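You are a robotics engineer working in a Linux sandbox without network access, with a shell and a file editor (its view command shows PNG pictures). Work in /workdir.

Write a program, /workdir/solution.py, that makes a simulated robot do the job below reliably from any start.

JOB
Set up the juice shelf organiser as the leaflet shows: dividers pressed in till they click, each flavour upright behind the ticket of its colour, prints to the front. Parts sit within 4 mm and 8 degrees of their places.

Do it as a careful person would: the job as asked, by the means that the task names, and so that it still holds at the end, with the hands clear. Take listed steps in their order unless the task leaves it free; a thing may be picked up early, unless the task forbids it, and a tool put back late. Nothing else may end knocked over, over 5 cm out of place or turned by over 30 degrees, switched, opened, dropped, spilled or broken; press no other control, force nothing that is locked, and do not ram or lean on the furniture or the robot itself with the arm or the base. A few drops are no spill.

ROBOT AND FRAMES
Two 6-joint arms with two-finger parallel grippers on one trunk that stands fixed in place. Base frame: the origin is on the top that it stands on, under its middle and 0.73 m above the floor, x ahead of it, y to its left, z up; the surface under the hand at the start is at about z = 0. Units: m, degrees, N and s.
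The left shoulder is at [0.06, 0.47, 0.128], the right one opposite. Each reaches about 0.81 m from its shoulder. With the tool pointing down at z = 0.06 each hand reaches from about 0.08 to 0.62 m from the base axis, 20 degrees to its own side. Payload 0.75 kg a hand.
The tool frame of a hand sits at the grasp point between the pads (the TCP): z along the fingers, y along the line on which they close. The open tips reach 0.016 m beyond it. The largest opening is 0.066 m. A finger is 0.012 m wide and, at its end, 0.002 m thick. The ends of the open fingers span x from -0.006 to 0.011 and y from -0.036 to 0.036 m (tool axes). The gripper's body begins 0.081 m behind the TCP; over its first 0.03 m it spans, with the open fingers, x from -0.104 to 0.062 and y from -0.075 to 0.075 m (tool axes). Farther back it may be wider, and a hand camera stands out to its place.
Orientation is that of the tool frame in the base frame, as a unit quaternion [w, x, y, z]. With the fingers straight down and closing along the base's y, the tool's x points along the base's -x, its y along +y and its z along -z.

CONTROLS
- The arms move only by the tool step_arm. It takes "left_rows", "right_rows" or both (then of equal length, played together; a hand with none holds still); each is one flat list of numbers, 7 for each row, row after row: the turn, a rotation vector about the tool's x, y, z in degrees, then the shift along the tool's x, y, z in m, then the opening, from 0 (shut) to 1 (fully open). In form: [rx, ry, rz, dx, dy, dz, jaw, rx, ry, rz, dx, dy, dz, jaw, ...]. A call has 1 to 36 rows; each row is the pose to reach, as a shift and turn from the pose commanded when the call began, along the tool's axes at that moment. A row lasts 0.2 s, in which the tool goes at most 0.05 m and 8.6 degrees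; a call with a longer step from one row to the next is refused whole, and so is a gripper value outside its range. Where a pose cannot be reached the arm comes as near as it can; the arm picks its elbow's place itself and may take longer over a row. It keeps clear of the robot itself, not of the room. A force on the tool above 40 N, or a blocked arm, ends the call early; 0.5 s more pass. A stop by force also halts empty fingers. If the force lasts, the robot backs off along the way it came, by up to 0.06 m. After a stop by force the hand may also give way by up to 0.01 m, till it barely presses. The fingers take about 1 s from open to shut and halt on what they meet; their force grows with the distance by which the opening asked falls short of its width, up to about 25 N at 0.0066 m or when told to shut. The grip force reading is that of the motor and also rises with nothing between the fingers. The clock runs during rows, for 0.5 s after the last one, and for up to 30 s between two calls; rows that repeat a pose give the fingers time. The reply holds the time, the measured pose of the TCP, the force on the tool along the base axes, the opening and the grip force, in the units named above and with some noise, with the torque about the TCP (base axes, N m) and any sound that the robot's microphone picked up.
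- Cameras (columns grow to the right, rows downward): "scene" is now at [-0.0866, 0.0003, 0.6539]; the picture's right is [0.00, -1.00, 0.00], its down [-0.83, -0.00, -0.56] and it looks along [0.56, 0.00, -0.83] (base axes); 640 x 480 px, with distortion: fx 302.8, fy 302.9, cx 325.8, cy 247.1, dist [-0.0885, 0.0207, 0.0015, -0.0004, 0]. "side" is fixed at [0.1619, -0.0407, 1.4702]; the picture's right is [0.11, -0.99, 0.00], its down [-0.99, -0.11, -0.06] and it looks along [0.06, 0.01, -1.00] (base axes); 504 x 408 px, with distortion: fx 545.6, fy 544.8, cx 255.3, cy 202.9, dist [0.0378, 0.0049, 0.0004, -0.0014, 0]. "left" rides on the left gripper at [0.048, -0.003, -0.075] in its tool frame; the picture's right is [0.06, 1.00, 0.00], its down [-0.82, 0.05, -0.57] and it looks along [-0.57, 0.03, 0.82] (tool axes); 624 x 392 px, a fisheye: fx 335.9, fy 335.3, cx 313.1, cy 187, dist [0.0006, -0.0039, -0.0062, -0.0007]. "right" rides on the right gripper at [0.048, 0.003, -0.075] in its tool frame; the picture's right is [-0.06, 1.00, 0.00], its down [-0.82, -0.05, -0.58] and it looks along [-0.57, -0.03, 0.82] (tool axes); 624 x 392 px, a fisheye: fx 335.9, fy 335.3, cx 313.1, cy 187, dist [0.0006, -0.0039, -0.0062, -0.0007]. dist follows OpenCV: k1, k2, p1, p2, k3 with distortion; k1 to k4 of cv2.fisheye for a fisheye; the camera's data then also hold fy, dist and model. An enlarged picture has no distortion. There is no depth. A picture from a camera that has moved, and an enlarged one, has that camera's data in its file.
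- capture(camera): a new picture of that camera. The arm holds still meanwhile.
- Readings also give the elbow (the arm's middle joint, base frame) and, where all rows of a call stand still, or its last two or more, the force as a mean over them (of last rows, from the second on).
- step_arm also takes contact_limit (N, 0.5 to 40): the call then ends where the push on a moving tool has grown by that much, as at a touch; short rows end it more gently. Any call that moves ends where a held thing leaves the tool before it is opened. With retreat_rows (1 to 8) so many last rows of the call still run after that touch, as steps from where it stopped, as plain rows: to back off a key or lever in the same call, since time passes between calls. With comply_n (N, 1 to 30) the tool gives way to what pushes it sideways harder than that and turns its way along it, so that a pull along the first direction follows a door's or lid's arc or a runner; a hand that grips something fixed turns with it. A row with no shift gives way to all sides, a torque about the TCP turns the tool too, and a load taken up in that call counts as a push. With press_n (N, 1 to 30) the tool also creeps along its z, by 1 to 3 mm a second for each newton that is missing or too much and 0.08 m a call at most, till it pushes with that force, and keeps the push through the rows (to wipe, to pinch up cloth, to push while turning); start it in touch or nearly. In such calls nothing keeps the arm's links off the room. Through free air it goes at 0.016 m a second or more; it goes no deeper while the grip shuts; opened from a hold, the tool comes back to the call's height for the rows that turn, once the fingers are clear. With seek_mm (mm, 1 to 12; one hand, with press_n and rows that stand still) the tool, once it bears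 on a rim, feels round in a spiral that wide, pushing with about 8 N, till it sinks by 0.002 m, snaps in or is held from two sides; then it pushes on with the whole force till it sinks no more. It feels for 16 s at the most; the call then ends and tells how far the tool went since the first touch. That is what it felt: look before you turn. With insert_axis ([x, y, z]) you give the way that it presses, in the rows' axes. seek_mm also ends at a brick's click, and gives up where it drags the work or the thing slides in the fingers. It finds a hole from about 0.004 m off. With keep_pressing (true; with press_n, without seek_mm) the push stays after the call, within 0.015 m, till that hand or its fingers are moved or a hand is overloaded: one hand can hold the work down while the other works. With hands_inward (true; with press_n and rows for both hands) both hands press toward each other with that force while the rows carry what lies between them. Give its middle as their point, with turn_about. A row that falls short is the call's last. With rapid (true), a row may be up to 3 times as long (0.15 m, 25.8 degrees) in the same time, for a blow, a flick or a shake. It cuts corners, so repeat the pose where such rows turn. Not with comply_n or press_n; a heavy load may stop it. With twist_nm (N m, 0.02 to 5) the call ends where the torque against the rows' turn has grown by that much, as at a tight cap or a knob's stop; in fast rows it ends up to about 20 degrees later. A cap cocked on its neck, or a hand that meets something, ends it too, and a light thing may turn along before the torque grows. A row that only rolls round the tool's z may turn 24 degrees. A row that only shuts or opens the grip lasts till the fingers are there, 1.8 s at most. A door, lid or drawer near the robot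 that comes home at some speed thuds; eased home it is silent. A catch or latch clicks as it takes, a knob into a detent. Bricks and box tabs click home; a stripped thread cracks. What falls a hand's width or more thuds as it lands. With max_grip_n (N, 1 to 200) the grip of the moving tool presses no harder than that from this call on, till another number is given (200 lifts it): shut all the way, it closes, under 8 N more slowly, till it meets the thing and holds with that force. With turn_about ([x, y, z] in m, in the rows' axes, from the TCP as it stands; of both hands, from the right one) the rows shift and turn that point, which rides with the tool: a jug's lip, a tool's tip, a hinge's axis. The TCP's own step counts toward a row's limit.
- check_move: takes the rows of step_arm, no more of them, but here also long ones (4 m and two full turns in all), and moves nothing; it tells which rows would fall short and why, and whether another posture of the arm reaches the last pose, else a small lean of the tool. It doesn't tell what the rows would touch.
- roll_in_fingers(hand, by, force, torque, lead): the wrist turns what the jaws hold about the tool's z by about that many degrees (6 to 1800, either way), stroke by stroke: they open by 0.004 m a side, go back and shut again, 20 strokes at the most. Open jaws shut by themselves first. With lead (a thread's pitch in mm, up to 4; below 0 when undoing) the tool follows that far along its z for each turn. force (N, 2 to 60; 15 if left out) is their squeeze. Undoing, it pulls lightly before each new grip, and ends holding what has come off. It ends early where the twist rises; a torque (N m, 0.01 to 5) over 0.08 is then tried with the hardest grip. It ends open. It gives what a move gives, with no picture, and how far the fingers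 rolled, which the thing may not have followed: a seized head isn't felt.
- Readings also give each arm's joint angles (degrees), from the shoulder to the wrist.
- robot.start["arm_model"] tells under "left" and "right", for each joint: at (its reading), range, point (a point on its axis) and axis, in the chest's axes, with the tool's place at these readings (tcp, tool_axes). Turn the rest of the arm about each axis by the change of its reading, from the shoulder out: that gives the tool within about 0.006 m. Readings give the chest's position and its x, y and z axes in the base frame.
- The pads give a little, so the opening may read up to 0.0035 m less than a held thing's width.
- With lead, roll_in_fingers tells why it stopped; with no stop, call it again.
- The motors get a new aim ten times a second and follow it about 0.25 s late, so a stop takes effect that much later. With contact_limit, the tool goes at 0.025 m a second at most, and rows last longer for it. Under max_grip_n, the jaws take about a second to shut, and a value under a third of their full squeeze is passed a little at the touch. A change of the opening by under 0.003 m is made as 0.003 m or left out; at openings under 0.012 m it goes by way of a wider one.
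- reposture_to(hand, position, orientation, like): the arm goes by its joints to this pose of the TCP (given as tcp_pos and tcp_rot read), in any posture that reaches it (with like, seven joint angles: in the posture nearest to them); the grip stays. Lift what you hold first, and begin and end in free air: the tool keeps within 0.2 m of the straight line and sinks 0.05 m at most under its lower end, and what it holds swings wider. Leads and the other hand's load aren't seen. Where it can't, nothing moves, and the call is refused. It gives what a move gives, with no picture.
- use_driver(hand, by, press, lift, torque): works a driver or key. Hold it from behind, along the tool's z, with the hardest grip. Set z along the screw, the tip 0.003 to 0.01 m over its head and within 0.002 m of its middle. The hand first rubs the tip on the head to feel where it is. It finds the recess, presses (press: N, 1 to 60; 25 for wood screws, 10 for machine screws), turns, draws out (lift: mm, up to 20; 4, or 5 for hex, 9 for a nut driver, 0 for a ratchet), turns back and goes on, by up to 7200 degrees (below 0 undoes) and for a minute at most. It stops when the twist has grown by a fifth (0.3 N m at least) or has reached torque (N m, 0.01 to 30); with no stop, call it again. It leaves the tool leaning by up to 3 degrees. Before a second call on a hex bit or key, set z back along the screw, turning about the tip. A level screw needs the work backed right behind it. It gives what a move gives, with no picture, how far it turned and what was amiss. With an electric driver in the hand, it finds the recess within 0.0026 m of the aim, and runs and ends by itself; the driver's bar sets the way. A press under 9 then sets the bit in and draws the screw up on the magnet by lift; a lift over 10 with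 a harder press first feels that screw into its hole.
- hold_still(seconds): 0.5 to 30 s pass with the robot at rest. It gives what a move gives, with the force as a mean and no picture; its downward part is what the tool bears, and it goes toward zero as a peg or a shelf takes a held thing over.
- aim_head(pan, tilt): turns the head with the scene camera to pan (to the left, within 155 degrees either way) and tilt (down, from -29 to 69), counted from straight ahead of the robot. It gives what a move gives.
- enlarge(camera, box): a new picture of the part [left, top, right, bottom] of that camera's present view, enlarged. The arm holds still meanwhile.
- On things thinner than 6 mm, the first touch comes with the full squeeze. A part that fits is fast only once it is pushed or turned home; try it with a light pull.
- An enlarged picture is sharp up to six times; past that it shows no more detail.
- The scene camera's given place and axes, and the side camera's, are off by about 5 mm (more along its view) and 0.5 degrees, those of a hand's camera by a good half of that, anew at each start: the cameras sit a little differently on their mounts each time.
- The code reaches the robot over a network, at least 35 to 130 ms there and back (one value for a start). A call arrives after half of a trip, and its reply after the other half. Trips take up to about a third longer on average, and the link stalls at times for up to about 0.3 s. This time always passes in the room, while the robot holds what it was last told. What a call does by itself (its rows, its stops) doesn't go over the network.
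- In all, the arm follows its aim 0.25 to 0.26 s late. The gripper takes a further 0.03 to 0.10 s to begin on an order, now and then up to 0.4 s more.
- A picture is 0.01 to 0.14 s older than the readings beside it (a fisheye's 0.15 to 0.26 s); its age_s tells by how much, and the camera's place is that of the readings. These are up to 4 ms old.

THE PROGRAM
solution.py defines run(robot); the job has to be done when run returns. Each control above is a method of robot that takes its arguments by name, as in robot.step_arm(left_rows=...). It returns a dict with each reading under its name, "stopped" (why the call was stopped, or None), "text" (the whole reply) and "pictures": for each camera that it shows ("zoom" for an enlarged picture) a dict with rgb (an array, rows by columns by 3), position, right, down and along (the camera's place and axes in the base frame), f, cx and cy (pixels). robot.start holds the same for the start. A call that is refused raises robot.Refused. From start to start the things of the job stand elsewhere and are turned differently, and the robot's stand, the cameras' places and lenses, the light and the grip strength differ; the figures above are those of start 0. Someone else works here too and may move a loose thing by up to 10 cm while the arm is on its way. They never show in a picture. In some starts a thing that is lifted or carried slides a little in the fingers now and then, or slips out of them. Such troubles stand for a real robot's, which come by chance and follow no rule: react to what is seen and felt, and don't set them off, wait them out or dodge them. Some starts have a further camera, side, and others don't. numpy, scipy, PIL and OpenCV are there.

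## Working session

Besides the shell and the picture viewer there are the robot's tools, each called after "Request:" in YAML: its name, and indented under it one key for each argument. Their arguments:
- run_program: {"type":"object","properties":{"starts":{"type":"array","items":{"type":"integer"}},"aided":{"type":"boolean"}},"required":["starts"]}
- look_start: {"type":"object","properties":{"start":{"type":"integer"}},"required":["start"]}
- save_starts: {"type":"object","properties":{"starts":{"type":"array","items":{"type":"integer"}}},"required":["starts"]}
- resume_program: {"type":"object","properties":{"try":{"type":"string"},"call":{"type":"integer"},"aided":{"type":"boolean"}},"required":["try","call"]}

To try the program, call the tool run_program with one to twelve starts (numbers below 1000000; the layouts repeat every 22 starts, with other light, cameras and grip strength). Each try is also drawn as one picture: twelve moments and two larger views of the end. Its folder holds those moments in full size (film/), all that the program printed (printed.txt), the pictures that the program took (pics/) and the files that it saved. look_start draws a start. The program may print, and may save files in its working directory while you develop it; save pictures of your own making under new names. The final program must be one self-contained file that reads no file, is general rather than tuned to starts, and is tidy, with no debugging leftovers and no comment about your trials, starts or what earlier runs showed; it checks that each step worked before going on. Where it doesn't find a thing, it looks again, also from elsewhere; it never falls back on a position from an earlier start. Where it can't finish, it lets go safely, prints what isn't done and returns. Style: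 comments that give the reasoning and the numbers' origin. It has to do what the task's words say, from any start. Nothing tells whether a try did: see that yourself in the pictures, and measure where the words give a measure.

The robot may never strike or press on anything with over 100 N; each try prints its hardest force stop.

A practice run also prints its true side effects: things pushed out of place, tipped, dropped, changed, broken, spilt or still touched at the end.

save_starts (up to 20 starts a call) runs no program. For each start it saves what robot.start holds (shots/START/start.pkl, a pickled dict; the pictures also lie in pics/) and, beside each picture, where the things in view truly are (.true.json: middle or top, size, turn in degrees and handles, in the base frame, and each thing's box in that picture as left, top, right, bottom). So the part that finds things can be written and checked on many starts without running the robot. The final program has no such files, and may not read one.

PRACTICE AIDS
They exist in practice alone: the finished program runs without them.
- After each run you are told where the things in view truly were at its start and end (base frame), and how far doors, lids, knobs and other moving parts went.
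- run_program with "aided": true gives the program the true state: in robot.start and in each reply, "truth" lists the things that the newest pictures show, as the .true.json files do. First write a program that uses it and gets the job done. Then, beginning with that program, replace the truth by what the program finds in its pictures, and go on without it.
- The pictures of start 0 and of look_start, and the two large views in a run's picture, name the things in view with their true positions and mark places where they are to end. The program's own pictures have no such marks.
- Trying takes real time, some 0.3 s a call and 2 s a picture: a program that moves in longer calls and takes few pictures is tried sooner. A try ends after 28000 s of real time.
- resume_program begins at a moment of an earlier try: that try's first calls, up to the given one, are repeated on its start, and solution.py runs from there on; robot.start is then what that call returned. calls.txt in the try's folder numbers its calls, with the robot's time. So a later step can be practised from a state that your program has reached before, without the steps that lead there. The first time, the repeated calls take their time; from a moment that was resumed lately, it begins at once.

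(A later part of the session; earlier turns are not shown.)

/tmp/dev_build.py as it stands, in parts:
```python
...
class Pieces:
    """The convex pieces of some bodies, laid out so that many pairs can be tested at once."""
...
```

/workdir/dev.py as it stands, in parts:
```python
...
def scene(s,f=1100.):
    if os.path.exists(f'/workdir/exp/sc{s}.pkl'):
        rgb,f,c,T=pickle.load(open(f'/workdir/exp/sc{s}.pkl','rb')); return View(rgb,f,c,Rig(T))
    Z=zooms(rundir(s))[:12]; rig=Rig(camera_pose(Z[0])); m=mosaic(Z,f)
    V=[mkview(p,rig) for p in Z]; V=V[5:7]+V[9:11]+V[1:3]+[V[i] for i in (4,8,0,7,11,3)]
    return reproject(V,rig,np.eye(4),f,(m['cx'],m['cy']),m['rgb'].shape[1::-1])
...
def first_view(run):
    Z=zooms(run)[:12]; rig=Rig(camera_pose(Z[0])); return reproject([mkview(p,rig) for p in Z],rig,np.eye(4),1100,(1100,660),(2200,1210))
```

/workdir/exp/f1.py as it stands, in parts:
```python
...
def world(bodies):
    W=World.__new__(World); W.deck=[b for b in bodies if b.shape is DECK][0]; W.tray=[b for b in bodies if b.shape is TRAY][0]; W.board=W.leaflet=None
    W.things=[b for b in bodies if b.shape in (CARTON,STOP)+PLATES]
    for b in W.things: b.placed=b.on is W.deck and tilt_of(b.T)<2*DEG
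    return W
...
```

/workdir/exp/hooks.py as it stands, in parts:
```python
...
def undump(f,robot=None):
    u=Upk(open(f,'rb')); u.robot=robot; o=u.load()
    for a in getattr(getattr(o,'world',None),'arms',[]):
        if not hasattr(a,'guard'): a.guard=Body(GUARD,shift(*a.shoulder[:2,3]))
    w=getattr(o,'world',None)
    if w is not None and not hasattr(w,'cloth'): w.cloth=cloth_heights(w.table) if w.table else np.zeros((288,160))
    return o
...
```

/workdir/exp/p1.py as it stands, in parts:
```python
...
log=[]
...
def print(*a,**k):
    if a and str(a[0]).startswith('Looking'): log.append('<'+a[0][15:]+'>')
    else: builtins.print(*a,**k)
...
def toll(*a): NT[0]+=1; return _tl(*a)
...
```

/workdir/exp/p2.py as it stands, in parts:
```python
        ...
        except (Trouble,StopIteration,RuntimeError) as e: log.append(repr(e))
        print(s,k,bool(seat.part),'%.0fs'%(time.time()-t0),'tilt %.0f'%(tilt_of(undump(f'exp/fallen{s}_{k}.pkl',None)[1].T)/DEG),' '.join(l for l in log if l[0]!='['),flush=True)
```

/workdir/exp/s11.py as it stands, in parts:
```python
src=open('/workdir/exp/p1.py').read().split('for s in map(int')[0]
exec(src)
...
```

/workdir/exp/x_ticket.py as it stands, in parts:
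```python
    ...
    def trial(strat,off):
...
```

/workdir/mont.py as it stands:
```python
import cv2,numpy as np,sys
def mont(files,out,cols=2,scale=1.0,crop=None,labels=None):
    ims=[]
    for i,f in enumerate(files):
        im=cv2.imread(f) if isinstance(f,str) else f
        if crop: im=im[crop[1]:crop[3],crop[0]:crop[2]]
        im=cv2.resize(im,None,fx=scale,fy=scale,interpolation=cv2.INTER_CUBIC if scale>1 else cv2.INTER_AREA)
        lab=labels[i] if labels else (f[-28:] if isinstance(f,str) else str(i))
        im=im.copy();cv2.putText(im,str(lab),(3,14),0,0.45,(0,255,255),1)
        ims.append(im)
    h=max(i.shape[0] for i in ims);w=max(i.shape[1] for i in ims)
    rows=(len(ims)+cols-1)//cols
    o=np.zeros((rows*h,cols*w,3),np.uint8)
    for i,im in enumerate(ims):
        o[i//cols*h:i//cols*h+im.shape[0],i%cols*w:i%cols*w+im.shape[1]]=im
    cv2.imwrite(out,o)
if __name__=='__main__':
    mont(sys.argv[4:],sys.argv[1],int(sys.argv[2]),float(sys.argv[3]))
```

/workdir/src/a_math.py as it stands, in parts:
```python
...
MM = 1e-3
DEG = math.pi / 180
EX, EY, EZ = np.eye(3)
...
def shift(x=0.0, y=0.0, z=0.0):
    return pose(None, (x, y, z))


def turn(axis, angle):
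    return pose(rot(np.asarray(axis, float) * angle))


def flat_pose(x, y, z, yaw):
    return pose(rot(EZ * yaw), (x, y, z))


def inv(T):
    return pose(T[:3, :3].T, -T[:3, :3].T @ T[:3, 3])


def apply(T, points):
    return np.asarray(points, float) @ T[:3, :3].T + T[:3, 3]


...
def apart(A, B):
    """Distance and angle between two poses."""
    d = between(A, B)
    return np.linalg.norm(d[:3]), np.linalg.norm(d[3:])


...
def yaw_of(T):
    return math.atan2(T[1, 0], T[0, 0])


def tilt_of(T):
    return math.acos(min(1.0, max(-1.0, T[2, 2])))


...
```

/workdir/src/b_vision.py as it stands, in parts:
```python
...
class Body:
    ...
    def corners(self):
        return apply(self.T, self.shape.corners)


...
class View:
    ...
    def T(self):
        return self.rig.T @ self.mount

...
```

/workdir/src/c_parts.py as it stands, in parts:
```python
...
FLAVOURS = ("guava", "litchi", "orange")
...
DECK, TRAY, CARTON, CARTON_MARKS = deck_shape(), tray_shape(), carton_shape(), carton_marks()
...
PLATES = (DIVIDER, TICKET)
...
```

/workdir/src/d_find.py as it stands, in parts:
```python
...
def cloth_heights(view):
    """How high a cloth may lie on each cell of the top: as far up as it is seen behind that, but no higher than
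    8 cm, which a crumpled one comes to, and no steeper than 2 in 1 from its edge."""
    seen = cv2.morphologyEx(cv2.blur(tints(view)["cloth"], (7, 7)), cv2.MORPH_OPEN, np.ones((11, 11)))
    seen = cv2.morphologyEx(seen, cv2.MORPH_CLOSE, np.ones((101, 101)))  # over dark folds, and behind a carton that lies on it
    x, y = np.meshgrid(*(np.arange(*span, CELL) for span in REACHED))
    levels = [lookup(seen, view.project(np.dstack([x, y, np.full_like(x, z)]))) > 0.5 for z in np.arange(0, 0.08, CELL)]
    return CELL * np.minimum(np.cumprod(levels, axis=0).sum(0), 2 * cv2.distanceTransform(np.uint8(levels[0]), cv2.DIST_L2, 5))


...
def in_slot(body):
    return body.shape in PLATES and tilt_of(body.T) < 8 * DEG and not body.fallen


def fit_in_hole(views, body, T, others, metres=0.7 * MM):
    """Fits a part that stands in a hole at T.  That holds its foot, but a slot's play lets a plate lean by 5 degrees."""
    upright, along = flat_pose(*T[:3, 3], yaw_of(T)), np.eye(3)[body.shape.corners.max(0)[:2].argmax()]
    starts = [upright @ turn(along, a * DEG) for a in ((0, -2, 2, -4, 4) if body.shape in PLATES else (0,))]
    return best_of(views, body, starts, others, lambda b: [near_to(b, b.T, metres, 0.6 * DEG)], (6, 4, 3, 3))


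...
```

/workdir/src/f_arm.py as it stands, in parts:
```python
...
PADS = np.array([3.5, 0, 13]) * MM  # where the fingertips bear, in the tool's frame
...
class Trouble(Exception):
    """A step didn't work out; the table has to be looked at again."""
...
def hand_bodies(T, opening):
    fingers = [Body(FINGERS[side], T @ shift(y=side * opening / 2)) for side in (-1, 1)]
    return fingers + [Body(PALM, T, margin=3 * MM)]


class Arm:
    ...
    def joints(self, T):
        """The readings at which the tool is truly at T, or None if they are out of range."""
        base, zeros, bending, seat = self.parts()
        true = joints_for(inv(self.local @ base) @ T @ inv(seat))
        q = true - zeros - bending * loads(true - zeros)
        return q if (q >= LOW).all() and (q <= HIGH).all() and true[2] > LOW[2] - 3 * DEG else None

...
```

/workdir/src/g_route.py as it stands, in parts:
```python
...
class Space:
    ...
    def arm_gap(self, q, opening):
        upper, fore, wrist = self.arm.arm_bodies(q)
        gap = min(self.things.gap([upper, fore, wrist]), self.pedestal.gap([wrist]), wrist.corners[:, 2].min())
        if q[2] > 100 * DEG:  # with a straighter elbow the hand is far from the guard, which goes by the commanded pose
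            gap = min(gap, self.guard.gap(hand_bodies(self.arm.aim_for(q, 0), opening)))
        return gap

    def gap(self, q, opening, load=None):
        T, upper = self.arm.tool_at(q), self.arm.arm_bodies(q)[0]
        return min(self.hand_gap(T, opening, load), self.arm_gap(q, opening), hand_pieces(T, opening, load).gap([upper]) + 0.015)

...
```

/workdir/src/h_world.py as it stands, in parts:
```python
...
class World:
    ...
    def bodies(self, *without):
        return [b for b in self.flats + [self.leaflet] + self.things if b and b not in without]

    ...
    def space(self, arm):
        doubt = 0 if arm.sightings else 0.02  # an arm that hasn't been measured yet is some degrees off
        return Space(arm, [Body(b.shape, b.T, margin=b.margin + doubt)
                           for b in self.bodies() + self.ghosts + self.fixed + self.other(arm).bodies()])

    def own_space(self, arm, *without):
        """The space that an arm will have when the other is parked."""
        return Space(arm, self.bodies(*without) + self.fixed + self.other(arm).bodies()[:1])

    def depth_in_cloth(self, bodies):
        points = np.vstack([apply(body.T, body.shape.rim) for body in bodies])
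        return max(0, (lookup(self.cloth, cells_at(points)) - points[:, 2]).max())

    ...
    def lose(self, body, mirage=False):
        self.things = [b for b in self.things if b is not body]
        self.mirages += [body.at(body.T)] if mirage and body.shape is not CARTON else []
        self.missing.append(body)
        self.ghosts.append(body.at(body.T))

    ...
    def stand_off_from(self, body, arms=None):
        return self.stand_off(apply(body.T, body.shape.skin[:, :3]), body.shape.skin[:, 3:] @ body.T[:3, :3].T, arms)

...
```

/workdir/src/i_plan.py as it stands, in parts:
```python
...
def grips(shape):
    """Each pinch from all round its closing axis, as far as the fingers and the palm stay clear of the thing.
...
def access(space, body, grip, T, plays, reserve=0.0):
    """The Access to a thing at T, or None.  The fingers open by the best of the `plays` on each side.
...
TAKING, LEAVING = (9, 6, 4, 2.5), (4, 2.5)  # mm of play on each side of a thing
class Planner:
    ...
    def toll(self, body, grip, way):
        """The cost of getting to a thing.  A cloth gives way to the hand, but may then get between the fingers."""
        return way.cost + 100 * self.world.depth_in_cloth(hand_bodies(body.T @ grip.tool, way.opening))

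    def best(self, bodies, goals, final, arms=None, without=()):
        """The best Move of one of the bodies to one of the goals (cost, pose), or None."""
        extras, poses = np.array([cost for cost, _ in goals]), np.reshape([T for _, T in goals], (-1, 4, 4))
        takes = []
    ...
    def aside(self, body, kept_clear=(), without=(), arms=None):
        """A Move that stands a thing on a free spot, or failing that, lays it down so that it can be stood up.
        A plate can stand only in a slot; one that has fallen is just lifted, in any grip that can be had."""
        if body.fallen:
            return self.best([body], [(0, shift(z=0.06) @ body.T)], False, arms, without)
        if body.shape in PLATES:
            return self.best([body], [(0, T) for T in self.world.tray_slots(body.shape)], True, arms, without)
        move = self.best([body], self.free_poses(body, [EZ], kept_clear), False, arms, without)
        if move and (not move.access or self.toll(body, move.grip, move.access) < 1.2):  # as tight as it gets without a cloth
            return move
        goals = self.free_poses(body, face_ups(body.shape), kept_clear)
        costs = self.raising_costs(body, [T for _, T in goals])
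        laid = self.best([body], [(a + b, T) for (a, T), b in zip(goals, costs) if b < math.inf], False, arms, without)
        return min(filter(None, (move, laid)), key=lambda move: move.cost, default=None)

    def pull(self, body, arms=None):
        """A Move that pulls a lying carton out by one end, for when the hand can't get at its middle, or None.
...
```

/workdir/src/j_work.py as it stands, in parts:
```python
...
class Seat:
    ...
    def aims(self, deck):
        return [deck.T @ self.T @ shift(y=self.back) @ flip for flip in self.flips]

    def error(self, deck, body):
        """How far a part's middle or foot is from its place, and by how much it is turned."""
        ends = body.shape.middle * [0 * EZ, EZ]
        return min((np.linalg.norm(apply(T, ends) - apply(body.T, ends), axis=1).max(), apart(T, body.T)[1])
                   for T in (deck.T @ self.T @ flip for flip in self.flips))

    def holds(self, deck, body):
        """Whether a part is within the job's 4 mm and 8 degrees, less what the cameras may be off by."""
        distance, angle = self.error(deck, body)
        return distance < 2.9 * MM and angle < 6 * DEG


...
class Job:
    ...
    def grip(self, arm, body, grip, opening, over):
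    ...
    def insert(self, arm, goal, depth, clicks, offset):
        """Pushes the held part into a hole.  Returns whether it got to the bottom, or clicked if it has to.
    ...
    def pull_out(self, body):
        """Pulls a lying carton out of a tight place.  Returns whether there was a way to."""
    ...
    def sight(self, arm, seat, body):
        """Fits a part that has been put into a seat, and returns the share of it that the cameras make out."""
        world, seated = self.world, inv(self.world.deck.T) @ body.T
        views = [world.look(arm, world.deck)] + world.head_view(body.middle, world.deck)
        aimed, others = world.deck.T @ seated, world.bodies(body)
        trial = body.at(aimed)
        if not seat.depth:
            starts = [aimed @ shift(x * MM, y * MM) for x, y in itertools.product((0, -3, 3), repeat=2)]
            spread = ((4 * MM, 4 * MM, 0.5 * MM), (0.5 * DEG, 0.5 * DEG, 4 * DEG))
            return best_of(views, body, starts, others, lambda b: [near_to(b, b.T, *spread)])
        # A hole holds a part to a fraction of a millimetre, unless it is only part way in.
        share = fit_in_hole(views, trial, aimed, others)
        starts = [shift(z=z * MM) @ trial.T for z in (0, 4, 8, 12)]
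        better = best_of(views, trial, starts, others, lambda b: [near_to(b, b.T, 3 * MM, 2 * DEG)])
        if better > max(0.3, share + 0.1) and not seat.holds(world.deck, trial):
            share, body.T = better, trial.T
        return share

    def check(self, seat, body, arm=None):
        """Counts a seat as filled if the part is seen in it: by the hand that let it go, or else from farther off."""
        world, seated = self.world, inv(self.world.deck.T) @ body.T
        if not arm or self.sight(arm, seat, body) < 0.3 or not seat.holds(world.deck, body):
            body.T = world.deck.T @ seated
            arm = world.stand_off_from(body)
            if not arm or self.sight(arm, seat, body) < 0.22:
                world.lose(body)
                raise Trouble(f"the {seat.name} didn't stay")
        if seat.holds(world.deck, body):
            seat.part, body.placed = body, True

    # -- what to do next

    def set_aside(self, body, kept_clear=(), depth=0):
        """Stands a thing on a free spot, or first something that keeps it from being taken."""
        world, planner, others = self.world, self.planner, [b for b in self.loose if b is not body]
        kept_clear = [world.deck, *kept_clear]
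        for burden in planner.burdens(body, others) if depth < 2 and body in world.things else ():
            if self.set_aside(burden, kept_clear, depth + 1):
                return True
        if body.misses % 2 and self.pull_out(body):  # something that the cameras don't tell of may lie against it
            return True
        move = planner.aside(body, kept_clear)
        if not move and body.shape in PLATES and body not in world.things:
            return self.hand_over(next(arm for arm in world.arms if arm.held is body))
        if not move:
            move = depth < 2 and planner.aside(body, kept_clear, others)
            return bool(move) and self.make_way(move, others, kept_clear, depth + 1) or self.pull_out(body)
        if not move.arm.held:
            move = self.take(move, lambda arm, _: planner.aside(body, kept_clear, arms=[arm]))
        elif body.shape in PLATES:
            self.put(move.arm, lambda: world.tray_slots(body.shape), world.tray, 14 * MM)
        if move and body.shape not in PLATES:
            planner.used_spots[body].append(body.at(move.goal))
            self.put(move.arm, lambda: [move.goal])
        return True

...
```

View /workdir/v/a.jpg

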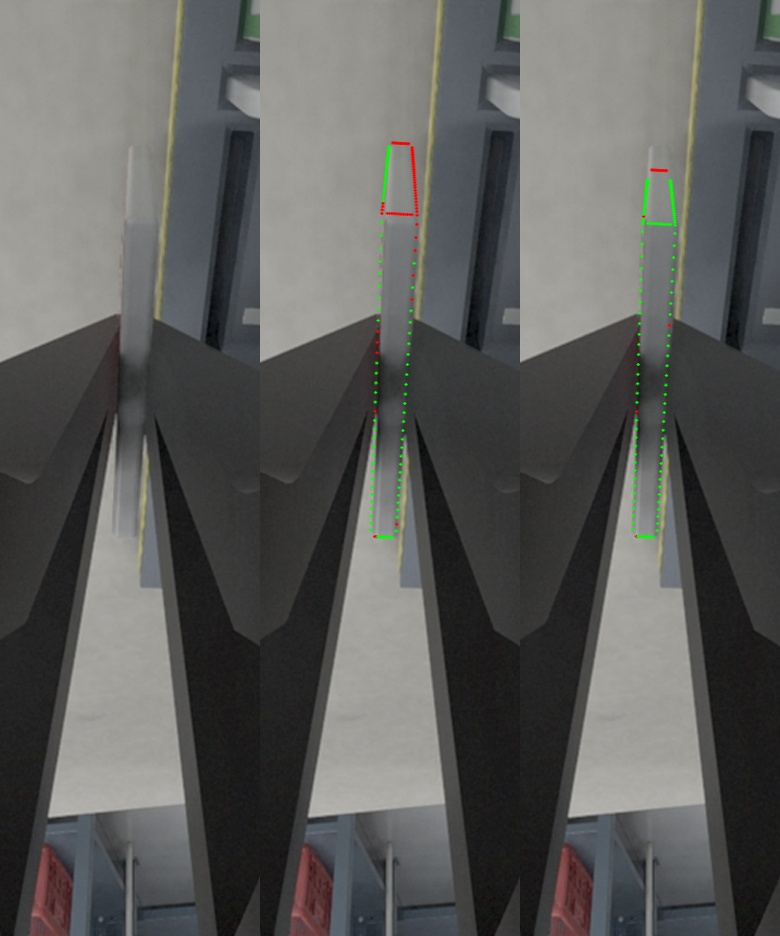

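```bash
cd /workdir && cat > exp/e48.py <<'E'
import sys; sys.path.insert(0,'/workdir/exp'); from ed import *
sub('j_work','''unless it is only part way in.
        share = fit_in_hole(views, trial, aimed, others)
        starts = [shift(z=z * MM) @ trial.T for z in (0, 4, 8, 12)]
''','''unless it is only part way in, or only at one end.
        share, half = fit_in_hole(views, trial, aimed, others), body.shape.corners.max(0)[:2]
        middle, across = shift(*body.shape.middle), np.eye(3)[half.argmin()]
        starts = [shift(z=z * MM) @ trial.T @ middle @ turn(across, side * z * MM / half.max()) @ inv(middle)
                  for z in (0, 3, 6, 9, 12) for side in ((0, -1, 1) if 0 < z < 12 else (0,))]
''')
sub('j_work','''        world, seated = self.world, inv(self.world.deck.T) @ body.T
        if not arm or self.sight(arm, seat, body) < 0.3 or not seat.holds(world.deck, body):
            body.T = world.deck.T @ seated
            arm = world.stand_off_from(body)
            if not arm or self.sight(arm, seat, body) < 0.22:''','''        world, seated = self.world, inv(self.world.deck.T) @ body.T
        enough = 0.35 if arm else 0.22  # less will do where the head has found it there as well
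        if not arm or self.sight(arm, seat, body) < 0.45 or not seat.holds(world.deck, body):
            body.T = world.deck.T @ seated
            arm = world.stand_off_from(body)
            if not arm or self.sight(arm, seat, body) < enough:''')
E
python3 exp/e48.py; cat > exp/s19.py <<'E'
from dev import *
class W: pass
for f in sorted(glob.glob('runs/03*/dbg/*_check.pkl')+glob.glob('runs/02[89]*/dbg/*_check.pkl')):
    if os.path.getsize(f)<10: continue
    n=int(os.path.basename(f)[:4]); lg=[l for l in open(f[:f.index('dbg')]+'log.txt') if ' check ' in l and int(l.split()[0])>=n][:1]
    if not lg or 'carton' in lg[0]: continue
    views,B,b,tr=undump(f,None)
    w=W(); w.deck=B[0]; w.look=lambda *a:views[0]; w.head_view=lambda *a:views[1:]; w.bodies=lambda *x:[o for o in B if o not in x]; w.lanes=FLAVOURS
    J=Job(w); seat=min((s for s in J.seats if s.shape is b.shape),key=lambda s:s.error(w.deck,b)[0]); t=time.time()
    b.T=min(seat.aims(w.deck),key=lambda T:apart(T,b.T)[1])
    s=J.sight(None,seat,b); print(f[5:],b.name,'%.2f'%s,seat.holds(w.deck,b),(apply(inv(w.deck.T),b.middle)/MM).round(1),'tilt %.0f'%(tilt_of(b.T)/DEG),tr,'%.1fs'%(time.time()-t))
E
./py exp/s19.py
```

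```text
028_start31/dbg/0349_check.pkl guava ticket 0.66 True [-66. -66.  27.] tilt 0 TRUE [-66.4 -66.7 27.0] yaw 0 tilt 2 0.3s
028_start31/dbg/0378_check.pkl litchi ticket 0.77 True [  0. -66.  27.] tilt 0 TRUE [-0.3 -65.0 27.0] yaw 0 tilt 4 0.3s
028_start31/dbg/0488_check.pkl litchi ticket 0.62 True [  0. -66.  27.] tilt 0 TRUE [0.9 -65.0 27.0] yaw 0 tilt 0 0.3s
028_start32/dbg/0271_check.pkl guava ticket 0.78 True [-66. -66.  27.] tilt 0 TRUE [-66.0 -68.0 27.0] yaw 0 tilt 5 0.3s
032_start17/dbg/0510_check.pkl divider 0.04 True [-33.   0.  30.] tilt 0  0.4s
038_start55/dbg/0226_check.pkl back stop 0.11 True [-66.   36.   41.8] tilt 0 TRUE [-60.5 35.3 45.0] yaw 0 tilt 11 0.3s
038_start55/dbg/0231_check.pkl back stop 0.56 False [-60.1  36.2  45.1] tilt 11 TRUE [-60.5 35.3 45.0] yaw 0 tilt 11 0.3s
039_start60/dbg/0295_check.pkl litchi ticket 0.80 False [  0.  -65.6  32.4] tilt 14 TRUE [-0.0 -66.0 33.0] yaw 0 tilt 15 0.3s
039_start60/dbg/0298_check.pkl litchi ticket 0.44 False [ -0.6 -67.   31.1] tilt 13 TRUE [-0.0 -66.0 33.0] yaw 0 tilt 15 0.3s
```

```bash
cd /workdir && grep -n "in_slot\|fit_in_hole" src/*.py | cut -c1-170; cat > exp/e49.py <<'E'
import sys; sys.path.insert(0,'/workdir/exp'); from ed import *
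sub('d_find','''    return body.shape in PLATES and tilt_of(body.T) < 8 * DEG and not body.fallen''','''    return body.shape in PLATES and not body.fallen''')
sub('d_find','''    upright, along = flat_pose(*T[:3, 3], yaw_of(T)), np.eye(3)[body.shape.corners.max(0)[:2].argmax()]
    starts = [upright @ turn(along, a * DEG) for a''','''    along = np.eye(3)[body.shape.corners.max(0)[:2].argmax()]
    lean = T[2, :3] @ np.cross(EZ, along)
    starts = [T @ turn(along, a * DEG - lean) for a''')
cut('j_work','    def check(self, seat','    # -- what to do next','''    def check(self, seat, body, arm=None):
        """Counts a seat as filled if the part is seen in it: by the hand that let it go, or else from farther off."""
        world, deck, seated = self.world, self.world.deck, inv(self.world.deck.T) @ body.T
        enough = 0.35 if arm else 0.22  # less will do where the head has found it there as well
        near = (self.sight(arm, seat, body), inv(deck.T) @ body.T) if arm else (0, None)
        if near[0] < 0.45 or not seat.holds(deck, body):
            body.T = deck.T @ seated
            arm = world.stand_off_from(body)
            share = self.sight(arm, seat, body) if arm else 0
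            if seat.depth and near[0] > share:  # a carton shows better from afar, whatever the shares
                share, body.T = near[0], deck.T @ near[1]
            if share < enough:
                world.lose(body)
                raise Trouble(f"the {seat.name} didn't stay")
        if seat.holds(deck, body):
            seat.part, body.placed = body, True

''')
E
python3 exp/e49.py; awk '$1>=427 && $1<=600' runs/039_start77/log.txt | grep -v "look deck\|snap\|   f " | cut -c1-190
```

```text
src/d_find.py:567:def in_slot(body):
src/d_find.py:571:def fit_in_hole(views, body, T, others, metres=0.7 * MM):
src/h_world.py:182:        share, T = max([(fit_in_hole([view], trial, trial.T, others, 1.5 * MM), trial.T) for trial in trials] + [(0, None)],
src/h_world.py:321:        slotted = body.on and in_slot(body)
src/h_world.py:329:            share = fit_in_hole([view], body, was, others) if slotted else self.refit(view, body)
src/j_work.py:48:        return [b for b in self.world.things if b not in seated and not in_slot(b)]
src/j_work.py:312:        share, half = fit_in_hole(views, trial, aimed, others), body.shape.corners.max(0)[:2]
427 964  sight 0.57 2
427 964  check back orange carton True 2.6 mm 0.7 deg [65.9 1.5 75.4] TRUE [65.5 0.8 76.0] yaw 0 tilt 0
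430 975  look_at guava carton [1.6 -0.8 -4.6 -0.4 2.9 0.1] share 0.46
432 978  look_at guava carton [-1.1 -0.5 0.8 -0.2 0.9 -0.2] share 0.36
433 978 grip right guava carton [294.9 -552.3 22.9] at [0.0 0.0 64.0] w 37 lean 29 open 55
440 997  gripped 54.6 [0.2 -0.9 -0.8 -0.0 -0.1 -0.1]
440 997 PRINT Looking again: the fingers missed the guava carton
454 1005 survey missing []
456 1017  look_at guava carton [-1.0 2.0 -1.3 4.2 1.2 -0.8] share 0.45
457 1017 grip right guava carton [292.4 -550.9 22.6] at [0.0 0.0 99.0] w 37 lean 1 open 55
464 1039  gripped 54.8 [-0.1 1.0 -1.1 -0.1 0.1 0.1]
464 1039 PRINT Looking again: the fingers missed the guava carton
478 1047 survey missing []
480 1057  look_at guava carton [0.0 0.0 0.0 0.0 0.0 0.0] share -0.00
483 1068  look_at guava carton [2.6 -0.9 0.9 0.3 -4.4 1.1] share 0.51
485 1074  look_at guava carton [-0.6 0.5 -2.7 1.4 2.9 -1.0] share 0.55
486 1074 grip right guava carton [290.4 -548.9 21.9] at [0.0 0.0 54.0] w 37 lean 38 open 55
494 1095  gripped 54.4 [0.1 0.6 0.1 -0.0 0.0 0.1]
494 1095 PRINT Looking again: the fingers missed the guava carton
508 1104 survey missing []
510 1116  look_at guava carton [-0.5 4.3 1.0 3.6 -0.3 0.8] share 0.30
511 1116 grip right guava carton [290.8 -549.8 22.7] at [0.0 0.0 99.0] w 37 lean 2 open 55
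519 1140  gripped 55.4 [-0.2 -0.9 -0.7 0.0 0.2 -0.0]
519 1140 PRINT Looking again: the fingers missed the guava carton
533 1148 survey missing []
535 1157  look_at guava carton [-2.6 -3.5 0.7 2.0 1.9 6.5] share 0.53
536 1157 grip right guava carton [285.3 -549.6 23.2] at [0.0 0.0 64.0] w 37 lean 40 open 55
543 1173  gripped 37.0 [0.8 -0.2 1.1 0.1 0.1 0.2]
547 1186  in_hand guava carton [3.4 0.7 2.5 0.7 -1.7 -0.2] share 0.56 views 1 open 35.8 [-182.4 342.0 95.1] TRUE [-183.7 342.4 99.0] yaw 102 tilt 1
558 1211  lower guava carton True [330.0 -380.0 7.5] lean 48 [-0.4 1.6 -1.3 0.4 0.1 -0.2] [-179.9 342.8 66.2] TRUE [-182.0 343.9 69.0] yaw 103 tilt 1
562 1222  look_at guava carton [-2.9 0.8 -1.3 -0.9 -1.3 179.9] share 0.74
565 1232  look_at guava carton [0.2 1.7 0.4 0.7 -0.4 -0.2] share 0.56
566 1232 grip right guava carton [329.9 -383.6 66.5] at [0.0 0.0 99.0] w 46 lean 20 open 64
572 1246  gripped 44.5 [-0.4 -0.2 -0.2 -0.0 -0.1 -0.0]
576 1256  in_hand guava carton [-1.0 -1.7 0.4 0.0 0.5 -0.6] share 0.49 views 2 open 44.4 [-66.1 -62.7 130.6] TRUE [-66.2 -64.5 132.0] yaw 0 tilt 0
593 1292  lower guava carton True [303.0 19.2 16.0] lean 20 [0.3 -2.2 -0.8 -0.2 -0.1 0.5] [-66.2 -42.6 75.2] TRUE [-65.6 -44.9 76.0] yaw 1 tilt 0
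597 1296  sight 0.60 2
597 1296  check front guava carton True 1.6 mm 0.7 deg [-65.8 -42.1 74.8] TRUE [-65.8 -43.9 76.0] yaw 1 tilt 0
599 1303  look_at litchi carton [0.4 0.3 -0.6 0.2 -0.8 0.1] share 0.73
600 1303 grip right litchi carton [423.0 -234.9 67.1] at [0.0 0.0 99.0] w 46 lean 10 open 64
```

```bash
cd /workdir && grep -A1 "grip right guava" runs/038_start55/log.txt | grep -v "^--" | cut -c1-110 | sed -n 3,22p; ls runs/039_start77/dbg | awk '$0>="0428" && $0<"0545"' | grep jpg | tr '\n' ' '; python3 - <<'E'
import cv2,numpy as np
ims=[cv2.resize(cv2.imread(f'/workdir/runs/039_start77/dbg/{n}_at0.jpg'),(480,480),interpolation=cv2.INTER_AREA) for n in ('0432','0456','0483','0535')]
cv2.imwrite('/workdir/v/a.jpg',np.vstack([np.hstack(ims[:2]),np.hstack(ims[2:])]))
E
sed -n '/def fingers/,/^    def /p' src/f_arm.py
```

```text
559 1228 grip right guava carton [296.7 -549.4 25.5] at [0.0 0.0 64.0] w 37 lean 45 open 55
568 1250  gripped 54.6 [-0.3 0.1 -1.4 0.3 0.1 -0.1]
608 1314 grip right guava carton [289.8 -538.9 23.5] at [0.0 0.0 64.0] w 37 lean 48 open 55
616 1334  gripped 54.6 [-0.0 0.7 0.1 0.1 0.0 -0.2]
638 1376 grip right guava carton [288.0 -540.9 24.5] at [0.0 0.0 64.0] w 37 lean 46 open 55
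646 1396  gripped 54.9 [0.6 -0.8 -0.5 -0.0 -0.1 -0.2]
663 1414 grip right guava carton [283.6 -538.3 23.3] at [0.0 0.0 64.0] w 37 lean 39 open 55
671 1435  gripped 55.2 [0.1 -0.0 -1.1 -0.2 -0.0 -0.0]
688 1453 grip right guava carton [281.3 -536.5 23.1] at [0.0 0.0 64.0] w 37 lean 40 open 55
697 1475  gripped 54.6 [-1.1 -0.9 -0.2 0.3 0.3 -0.1]
714 1493 grip right guava carton [278.6 -538.5 21.5] at [0.0 0.0 64.0] w 37 lean 29 open 55
721 1512  gripped 54.9 [0.3 0.0 -0.2 -0.1 -0.1 -0.4]
738 1529 grip right guava carton [277.8 -536.3 22.2] at [0.0 0.0 64.0] w 37 lean 29 open 55
745 1547  gripped 54.6 [0.3 -0.7 -0.6 0.0 0.1 -0.1]
762 1565 grip right guava carton [275.2 -534.7 23.4] at [0.0 0.0 64.0] w 37 lean 59 open 55
771 1588  gripped 54.6 [0.9 0.3 -0.3 -0.1 -0.2 -0.1]
0430_at0.jpg 0432_at0.jpg 0454_survey0.jpg 0456_at0.jpg 0478_survey0.jpg 0480_at0.jpg 0483_at0.jpg 0485_at0.jpg 0508_survey0.jpg 0510_at0.jpg 0533_survey0.jpg 0535_at0.jpg     def fingers(self, opening, newtons=200):
        self.jaw = float(np.clip(opening / FULL_OPENING, 0, 1))
        self.play([self.aim] * 2, max_grip_n=newtons)

    # -- its camera

    def picture(self, point=None, radius=0.0):
```

View /workdir/v/a.jpg

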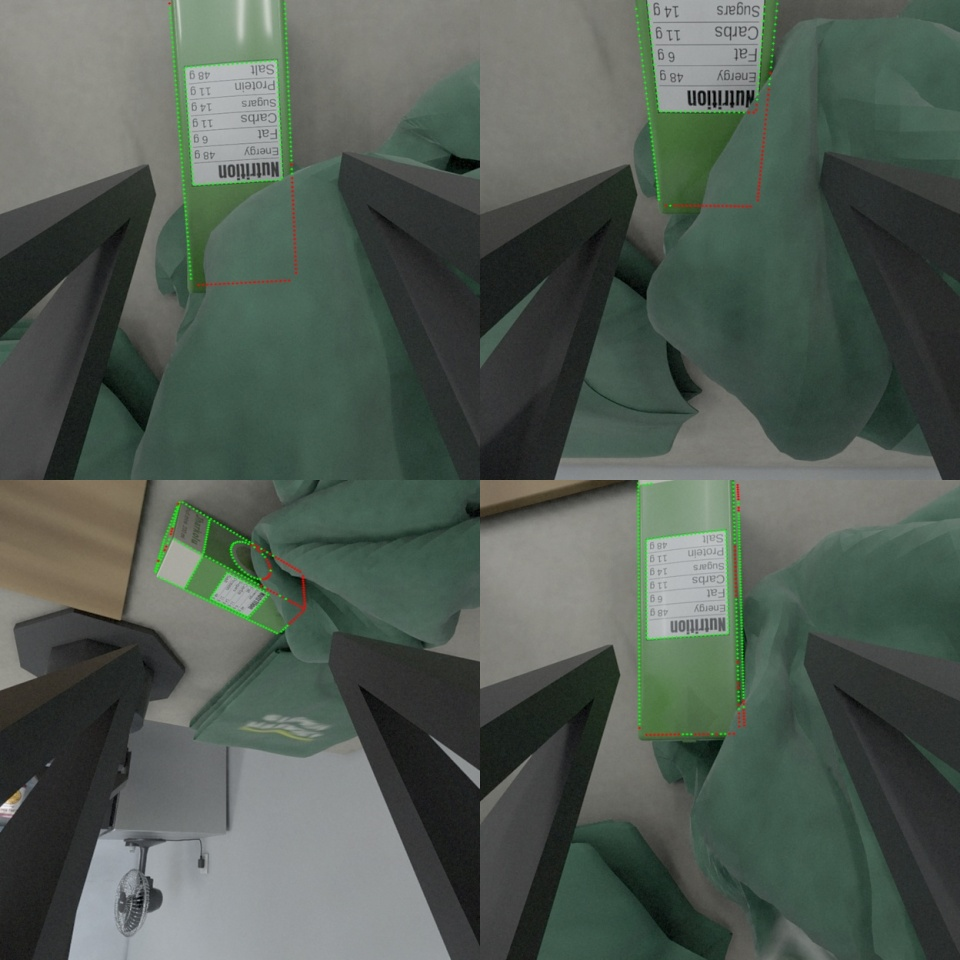

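```bash
cd /workdir && ls runs/039_start77/snap | sort -n | tr '\n' ' '; cat > exp/s20.py <<'E'
from dev import *
J=undump('runs/039_start77/snap/427.pkl',None); W=J.world; P=J.planner
b=next(x for x in J.loose if x.tint=='guava'); print((b.middle/MM).round(),[(x.name,(x.middle/MM).round()) for x in J.loose])
arm=W.arms[1]; space=W.own_space(arm,b); others=Pieces(W.bodies(b,W.board)+W.fixed)
for g in grips(CARTON):
    tool=b.T@g.tool; lean=math.acos(min(1,max(0,-tool[2,2])))/DEG; z=apply(g.tool,PADS)[2]/MM
    if lean>52 or abs(tool[2,1])>.3 or z>70: continue
    way=access(space,b,g,b.T,TAKING); q=arm.joints(tool)
    print('z %.0f lean %.0f zy %.1f camy %.1f'%(z,lean,tool[1,2],tool[1,0]),'q',q is not None,q is not None and 'gap %.0f arm %.0f'%(space.gap(q,g.width)/MM,space.arm_gap(q,.055)/MM),way and 'way %.1f'%way.cost,'cloth %.0f'%(W.depth_in_cloth(hand_bodies(tool,.055))/MM)) if z!=54 else 0
m=P.pull(b); print(apply(m.grip.tool,PADS),m.cost)
E
./py exp/s20.py
```

```text
45.pkl 69.pkl 98.pkl 123.pkl 146.pkl 169.pkl 195.pkl 219.pkl 243.pkl 267.pkl 289.pkl 310.pkl 334.pkl 370.pkl 398.pkl 427.pkl 440.pkl 454.pkl 464.pkl 478.pkl 494.pkl 508.pkl 519.pkl 533.pkl 560.pkl 597.pkl 634.pkl 666.pkl 679.pkl [ 296. -556.   28.] [('litchi carton', array([ 423., -235.,   68.])), ('guava carton', array([ 296., -556.,   28.])), ('orange carton', array([ 253., -316.,   68.]))]
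z 64 lean 45 zy -0.7 camy 0.7 q True gap 22 arm 30 way 0.0 cloth 0
z 64 lean 35 zy -0.6 camy 0.8 q True gap 23 arm 30 way 0.0 cloth 0
z 64 lean 25 zy -0.4 camy 0.9 q True gap 23 arm 30 way 0.0 cloth 0
z 64 lean 15 zy -0.3 camy 1.0 q True gap 24 arm 30 way 0.0 cloth 0
z 64 lean 5 zy -0.1 camy 1.0 q True gap 25 arm 30 way 0.0 cloth 0
z 64 lean 5 zy 0.1 camy 1.0 q True gap 25 arm 30 way 0.0 cloth 0
z 64 lean 15 zy 0.3 camy 1.0 q True gap 24 arm 30 way 0.0 cloth 0
z 64 lean 25 zy 0.4 camy 0.9 q True gap 23 arm 30 way 0.0 cloth 0
z 64 lean 35 zy 0.6 camy 0.8 q True gap 23 arm 30 way 0.0 cloth 0
z 64 lean 45 zy 0.7 camy 0.7 q True gap 23 arm 30 way 0.0 cloth 12
z 64 lean 45 zy -0.7 camy -0.7 q True gap 19 arm 30 None cloth 0
z 64 lean 35 zy -0.6 camy -0.8 q True gap 23 arm 30 way 0.0 cloth 0
z 64 lean 25 zy -0.4 camy -0.9 q True gap 23 arm 30 way 0.0 cloth 0
z 64 lean 15 zy -0.3 camy -1.0 q True gap 24 arm 30 way 0.0 cloth 0
z 64 lean 5 zy -0.1 camy -1.0 q True gap 25 arm 30 way 0.0 cloth 0
z 64 lean 5 zy 0.1 camy -1.0 q True gap 25 arm 30 way 0.0 cloth 0
z 64 lean 15 zy 0.3 camy -1.0 q True gap 24 arm 30 way 0.0 cloth 0
z 64 lean 25 zy 0.4 camy -0.9 q True gap 23 arm 30 way 0.0 cloth 0
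z 64 lean 35 zy 0.6 camy -0.8 q True gap 23 arm 30 way 0.0 cloth 7
z 64 lean 45 zy 0.7 camy -0.7 q True gap 22 arm 30 way 0.0 cloth 23
z 54 lean 35 zy 0.6 camy 0.8 q True gap 22 arm 30 way 0.0 cloth 0
z 54 lean 45 zy 0.7 camy 0.7 q True gap 22 arm 30 way 0.0 cloth 13
z 54 lean 45 zy -0.7 camy -0.7 q True gap 18 arm 30 None cloth 0
z 54 lean 35 zy 0.6 camy -0.8 q True gap 22 arm 30 way 0.0 cloth 6
z 22 lean 45 zy -0.7 camy 0.7 q True gap 17 arm 17 way 0.0 cloth 0
z 22 lean 35 zy -0.6 camy 0.8 q True gap 19 arm 30 way 0.0 cloth 0
z 22 lean 25 zy -0.4 camy 0.9 q True gap 19 arm 30 way 0.0 cloth 0
z 22 lean 15 zy -0.3 camy 1.0 q True gap 20 arm 30 way 0.0 cloth 0
z 22 lean 5 zy -0.1 camy 1.0 q True gap 21 arm 30 way 0.0 cloth 0
z 22 lean 5 zy 0.1 camy 1.0 q True gap 21 arm 30 way 0.0 cloth 0
z 22 lean 15 zy 0.3 camy 1.0 q True gap 20 arm 30 way 0.0 cloth 0
z 22 lean 25 zy 0.4 camy 0.9 q True gap 20 arm 30 way 0.0 cloth 1
z 22 lean 35 zy 0.6 camy 0.8 q True gap 19 arm 30 way 0.0 cloth 27
z 22 lean 45 zy 0.7 camy 0.7 q True gap 19 arm 30 way 0.0 cloth 50
z 22 lean 45 zy -0.7 camy -0.7 q True gap 3 arm 10 None cloth 0
z 22 lean 35 zy -0.6 camy -0.8 q True gap 6 arm 30 None cloth 0
z 22 lean 25 zy -0.4 camy -0.9 q True gap 13 arm 30 way 0.0 cloth 0
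z 22 lean 15 zy -0.3 camy -1.0 q True gap 20 arm 30 way 0.0 cloth 0
z 22 lean 5 zy -0.1 camy -1.0 q True gap 21 arm 30 way 0.0 cloth 0
z 22 lean 5 zy 0.1 camy -1.0 q True gap 21 arm 30 way 0.0 cloth 0
z 22 lean 15 zy 0.3 camy -1.0 q True gap 20 arm 30 way 0.0 cloth 0
z 22 lean 25 zy 0.4 camy -0.9 q True gap 19 arm 30 way 0.0 cloth 0
z 22 lean 35 zy 0.6 camy -0.8 q True gap 19 arm 30 way 0.0 cloth 0
[0.  0.  0.1] -0.9260743566711607
```

```bash
cd /workdir && cat > exp/e50.py <<'E'
import sys; sys.path.insert(0,'/workdir/exp'); from ed import *
sub('d_find','''    seen = cv2.morphologyEx(seen, cv2.MORPH_CLOSE, np.ones((101, 101)))  # over dark folds, and behind a carton that lies on it
''','''    # Dark folds and cartons that lie on it leave gaps, and its edge may overhang by 25 pixels, about 2 cm.
    seen = cv2.erode(cv2.dilate(seen, np.ones((151, 151))), np.ones((101, 101)))
''')
sub('i_plan','''        return way.cost + 100 * self.world.depth_in_cloth(hand_bodies(body.T @ grip.tool, way.opening))
''','''        return way.cost + 100 * self.world.depth_in_cloth(hand_bodies(body.T @ grip.tool, way.opening))

    def meets_cloth(self, move):
        return bool(move and move.access) and self.toll(move.body, move.grip, move.access) > move.access.cost + 0.5
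''')
sub('i_plan','''        if move and (not move.access or self.toll(body, move.grip, move.access) < 1.2):  # as tight as it gets without a cloth
''','''        if move and not self.meets_cloth(move):
''')
sub('j_work','''        if body.misses % 2 and self.pull_out(body):  # something that the cameras don't tell of may lie against it
            return True
        move = planner.aside(body, kept_clear)
''','''        move = planner.aside(body, kept_clear)
        # After a miss, something may lie against it that the cameras don't tell of.
        if (body.misses % 2 or planner.meets_cloth(move) and not planner.meets_cloth(planner.pull(body))) and self.pull_out(body):
            return True
''')
E
python3 exp/e50.py; python3 - <<'E'
p='/workdir/exp/p1.py'; s=open(p).read()
s=s.replace("ST=[]\n","""_po=Job.pull_out
def po(s,b):
    log.append('PULL'); r=_po(s,b); log.append('to %.2f,%.2f'%tuple(b.middle[:2])); return r
Job.pull_out=po
ST=[]\n""",1); open(p,'w').write(s)
E
(./py exp/p1.py 11 21 7 6 1 > /tmp/a.txt &  ./py exp/p1.py 14 16 12 19 > /tmp/b.txt; wait); grep -v routes /tmp/a.txt /tmp/b.txt | cut -d: -f2- | cut -c1-600
cat > exp/s20.py <<'E'
from dev import *
for r,n in (('039_start77',427),('038_start55',552),('039_start65',0),('039_start50',0),('039_start60',0)):
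    n=n or sorted(int(f[:-4]) for f in os.listdir(f'runs/{r}/snap'))[12]
    J=undump(f'runs/{r}/snap/{n}.pkl',None); W=J.world; P=J.planner; v=first_view(r); v.rig.T=W.head.rig.T; W.cloth=cloth_heights(v)
    for b in J.loose:
        if b.middle[1]>-.45: continue
        m=P.aside(b); p=P.pull(b)
        print(r,(b.middle/MM).round(),*[x and 'z %.0f lean %.0f toll %.1f;'%(apply(x.grip.tool,PADS)[2]/MM,180-tilt_of(b.T@x.grip.tool)/DEG,P.toll(b,x.grip,x.access)) for x in (m,p)])
E
./py exp/s20.py
```

```text
11 left 0 21s deck 180 y 0 tray 0.30 l:deck0 [fill403 stop 0.50,0.20] l:stop10>10* l:stop40>50 [fill403 guav 0.29,-0.56] r:guav25>60*
21 left 0 22s deck -180 y 0 tray 0.38 l:deck0 [fill403 stop 0.55,0.34] l:stop31>60* [fill403 guav 0.43,-0.48] r:guav28(CLOTH0)>60* [fill403 litc 0.52,-0.06] r:litc21>20* [fill403 litc 0.43,-0.23] r:litc50>40*
7 left 0 26s deck 180 y -0 tray 0.35 [brin421 litc 0.39,-0.07] l:litc39>50* r:deck0 [fill403 stop 0.46,0.55] l:stop30>60* [fill403 guav 0.54,-0.49] r:guav20(CLOTH22)>70*
6 left 0 24s deck 0 y 40 tray 0.39 l:deck0 l:stop51>40 [fill403 guav 0.46,-0.06] r:guav10>10* [fill403 guav 0.44,-0.22] r:guav50>40* [fill403 litc 0.37,-0.49] r:litc16>70*
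1 left 0 26s deck -180 y 40 tray 0.35 l:deck0 [fill403 stop 0.47,0.16] l:stop20>70* [fill403 guav 0.14,-0.10] r:guav28>60* [fill403 oran 0.14,-0.34] r:oran50>50* [fill403 oran 0.14,-0.28] r:oran50>40*
14 left 0 28s deck 180 y -0 tray 0.27 r:deck0 [make369 stop 0.34,0.23] l:stop21>50* [make369 stop 0.45,0.23] l:stop32>30* [fill403 guav 0.47,-0.51] r:guav9>0* [fill403 guav 0.31,-0.38] r:guav50>40* [fill403 litc 0.20,-0.59] r:litc39>50*
16 left 0 26s deck 180 y -0 tray 0.38 r:deck0 [fill403 guav 0.54,-0.50] r:guav5(CLOTH29)>0* [fill403 guav 0.44,-0.33] r:guav50>40* [fill403 oran 0.14,-0.34] r:oran69>20*
12 left 0 16s deck 180 y 0 tray 0.37 l:deck0 [fill403 guav 0.31,-0.44] r:guav39>50*
19 left 0 19s deck 180 y -0 tray 0.36 r:deck0 [fill403 stop 0.47,0.19] l:stop31>60* [fill403 litc 0.28,-0.49] r:litc29>60*
039_start77 [ 296. -556.   28.] z 64 lean 25 toll 0.0; z 22 lean 5 toll 0.0;
038_start55 [ 297. -552.   28.] z 64 lean 25 toll 0.0; z 22 lean 5 toll 0.0;
039_start65 [ 425. -477.   23.] z 64 lean 20 toll 0.0; z 99 lean 8 toll 0.0;
039_start50 [ 365. -490.   27.] z 54 lean 15 toll 0.0; z 22 lean 25 toll 0.0;
039_start60 [ 563. -493.   21.] z 64 lean 5 toll 2.5; z 22 lean 5 toll 1.7;
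```

```bash
cd /workdir && awk '$1>=360' runs/039_start50/log.txt | grep -v "look deck\|snap\|   f \|sight" | grep -n -B7 -A3 "PRINT Look" | cut -d' ' -f1-30 | cut -c1-185
```

```text
30-500 1154  in_hand guava carton [0.0 0.0 0.0 0.0 0.0 0.0] share 0.07 views 1 open 43.9 [83.5 -359.4 90.9] TRUE [84.3 -355.9 90.0] yaw -8 tilt 1
31-502 1158  in_hand guava carton [0.0 0.0 0.0 0.0 0.0 0.0] share 0.09 views 1 open 43.9 [84.1 -356.7 94.7] TRUE [84.6 -352.9 94.0] yaw -7 tilt 1
32-508 1172  lower guava carton True [360.0 -300.0 7.5] lean 40 [-0.0 1.5 1.9 0.3 -0.2 -0.1] [85.9 -355.3 69.4] TRUE [84.7 -352.0 68.0] yaw -7 tilt 0
33-512 1181  look_at guava carton [-2.7 4.5 1.9 0.2 0.5 -0.1] share 0.81
34-513 1181 grip right guava carton [357.6 -294.5 69.3] at [0.0 0.0 99.0] w 46 lean 1 open 64
35-519 1195  gripped 43.9 [0.6 -0.6 -0.3 0.0 0.2 -0.1]
36-521 1200 STOPPED step_arm stopped in row 6 (right hand): the held thing left the tool; the commanded pose is now the measured one
37:521 1200 PRINT Looking again: stopped in row 6 (right hand): the held thing left the tool; the commanded pose is now the measured one
38-535 1205  search [('guava carton', '[327.1 -205.0 27.8]', '89', '0.84')] 0
39-535 1205 survey missing []
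40-537 1215  look_at guava carton [0.4 -1.7 -0.8 -1.4 0.3 0.4] share 0.86
--
49-591 1330  lower guava carton True [170.2 -6.5 16.0] lean 0 [-0.6 -0.6 -0.8 -0.1 -0.1 -0.5] [-66.9 -42.6 75.2] TRUE [-66.6 -42.2 76.0] yaw 0 tilt 0
50-595 1334  check front guava carton True 2.9 mm 1.1 deg [-67.8 -42.6 75.8] TRUE [-66.8 -43.2 76.0] yaw 0 tilt 0
51-597 1344  look_at litchi carton [0.3 -0.1 -2.9 -0.3 0.8 -1.2] share 0.60
52-600 1354  look_at litchi carton [0.0 0.0 0.0 0.0 0.0 0.0] share -0.01
53-602 1360  look_at litchi carton [-0.1 -1.5 0.6 -0.7 -0.8 1.8] share 0.70
54-605 1372  look_at litchi carton [-0.0 1.9 -0.6 0.8 0.8 -1.9] share 0.66
55-608 1382  look_at litchi carton [0.0 0.0 0.0 0.0 0.0 0.0] share -0.04
56:608 1382 PRINT Looking again: the litchi carton isn't where it was
57-621 1388  search [('litchi carton', '[365.0 -489.8 27.3]', '85', '0.79')] 0
58-621 1388 survey missing []
59-623 1401  look_at litchi carton [0.4 -0.8 -2.8 -0.6 0.8 -1.8] share 0.64
60-626 1411  look_at litchi carton [0.0 0.0 0.0 0.0 0.0 0.0] share 0.02
61-628 1417  look_at litchi carton [-0.4 1.8 -0.1 0.6 -1.1 1.6] share 0.85
62-631 1428  look_at litchi carton [0.6 -1.5 0.3 -0.6 1.0 -1.1] share 0.65
63-634 1438  look_at litchi carton [0.0 0.0 0.0 0.0 0.0 0.0] share 0.02
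64:634 1438 PRINT Looking again: the litchi carton isn't where it was
65-647 1445  search [('litchi carton', '[365.0 -489.7 27.3]', '85', '0.78')] 0
66-647 1445 survey missing []
67-649 1457  look_at litchi carton [0.2 -0.1 -2.8 -0.5 0.9 -1.7] share 0.63
68-652 1468  look_at litchi carton [0.0 0.0 0.0 0.0 0.0 0.0] share -0.04
69-654 1473  look_at litchi carton [-0.1 1.2 -0.1 0.5 -1.2 1.4] share 0.85
70-657 1484  look_at litchi carton [0.3 -1.5 0.4 -0.6 1.1 -1.1] share 0.65
71-660 1494  look_at litchi carton [0.0 0.0 0.0 0.0 0.0 0.0] share 0.07
72:660 1494 PRINT Looking again: the litchi carton isn't where it was
73-673 1501  search [('litchi carton', '[365.1 -489.7 27.3]', '85', '0.78')] 0
74-673 1501 survey missing []
75-675 1513  look_at litchi carton [0.0 -0.5 -2.8 -0.6 0.9 -2.1] share 0.62
--
81-694 1566  in_hand litchi carton [0.2 0.0 -0.3 0.3 -0.3 0.3] share 0.58 views 1 open 36.0 [91.8 -378.4 93.8] TRUE [88.6 -377.6 94.0] yaw 173 tilt 1
82-704 1588  lower litchi carton True [370.0 -320.0 7.5] lean 60 [0.7 0.9 -0.3 0.1 -0.1 -0.0] [94.3 -377.3 67.1] TRUE [90.9 -375.9 68.0] yaw 173 tilt 0
83-708 1599  look_at litchi carton [-3.8 1.1 2.0 -0.0 -0.3 -179.7] share 0.87
84-710 1602  look_at litchi carton [-0.0 -0.8 -0.7 -0.3 0.1 -0.1] share 0.86
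85-711 1602 grip right litchi carton [366.7 -317.4 68.8] at [0.0 0.0 99.0] w 46 lean 10 open 64
86-719 1620  gripped 44.5 [-0.4 0.7 0.5 -0.1 0.0 0.2]
87-720 1622 STOPPED step_arm stopped in row 8 (right hand): the held thing left the tool; the commanded pose is now the measured one
88:720 1622 PRINT Looking again: stopped in row 8 (right hand): the held thing left the tool; the commanded pose is now the measured one
89-734 1628  search [('litchi carton', '[366.0 -318.7 67.6]', '0', '0.81')] 0
90-734 1628 survey missing []
91-736 1638  look_at litchi carton [-0.1 -1.4 2.0 -0.5 -0.3 -0.3] share 0.83
```

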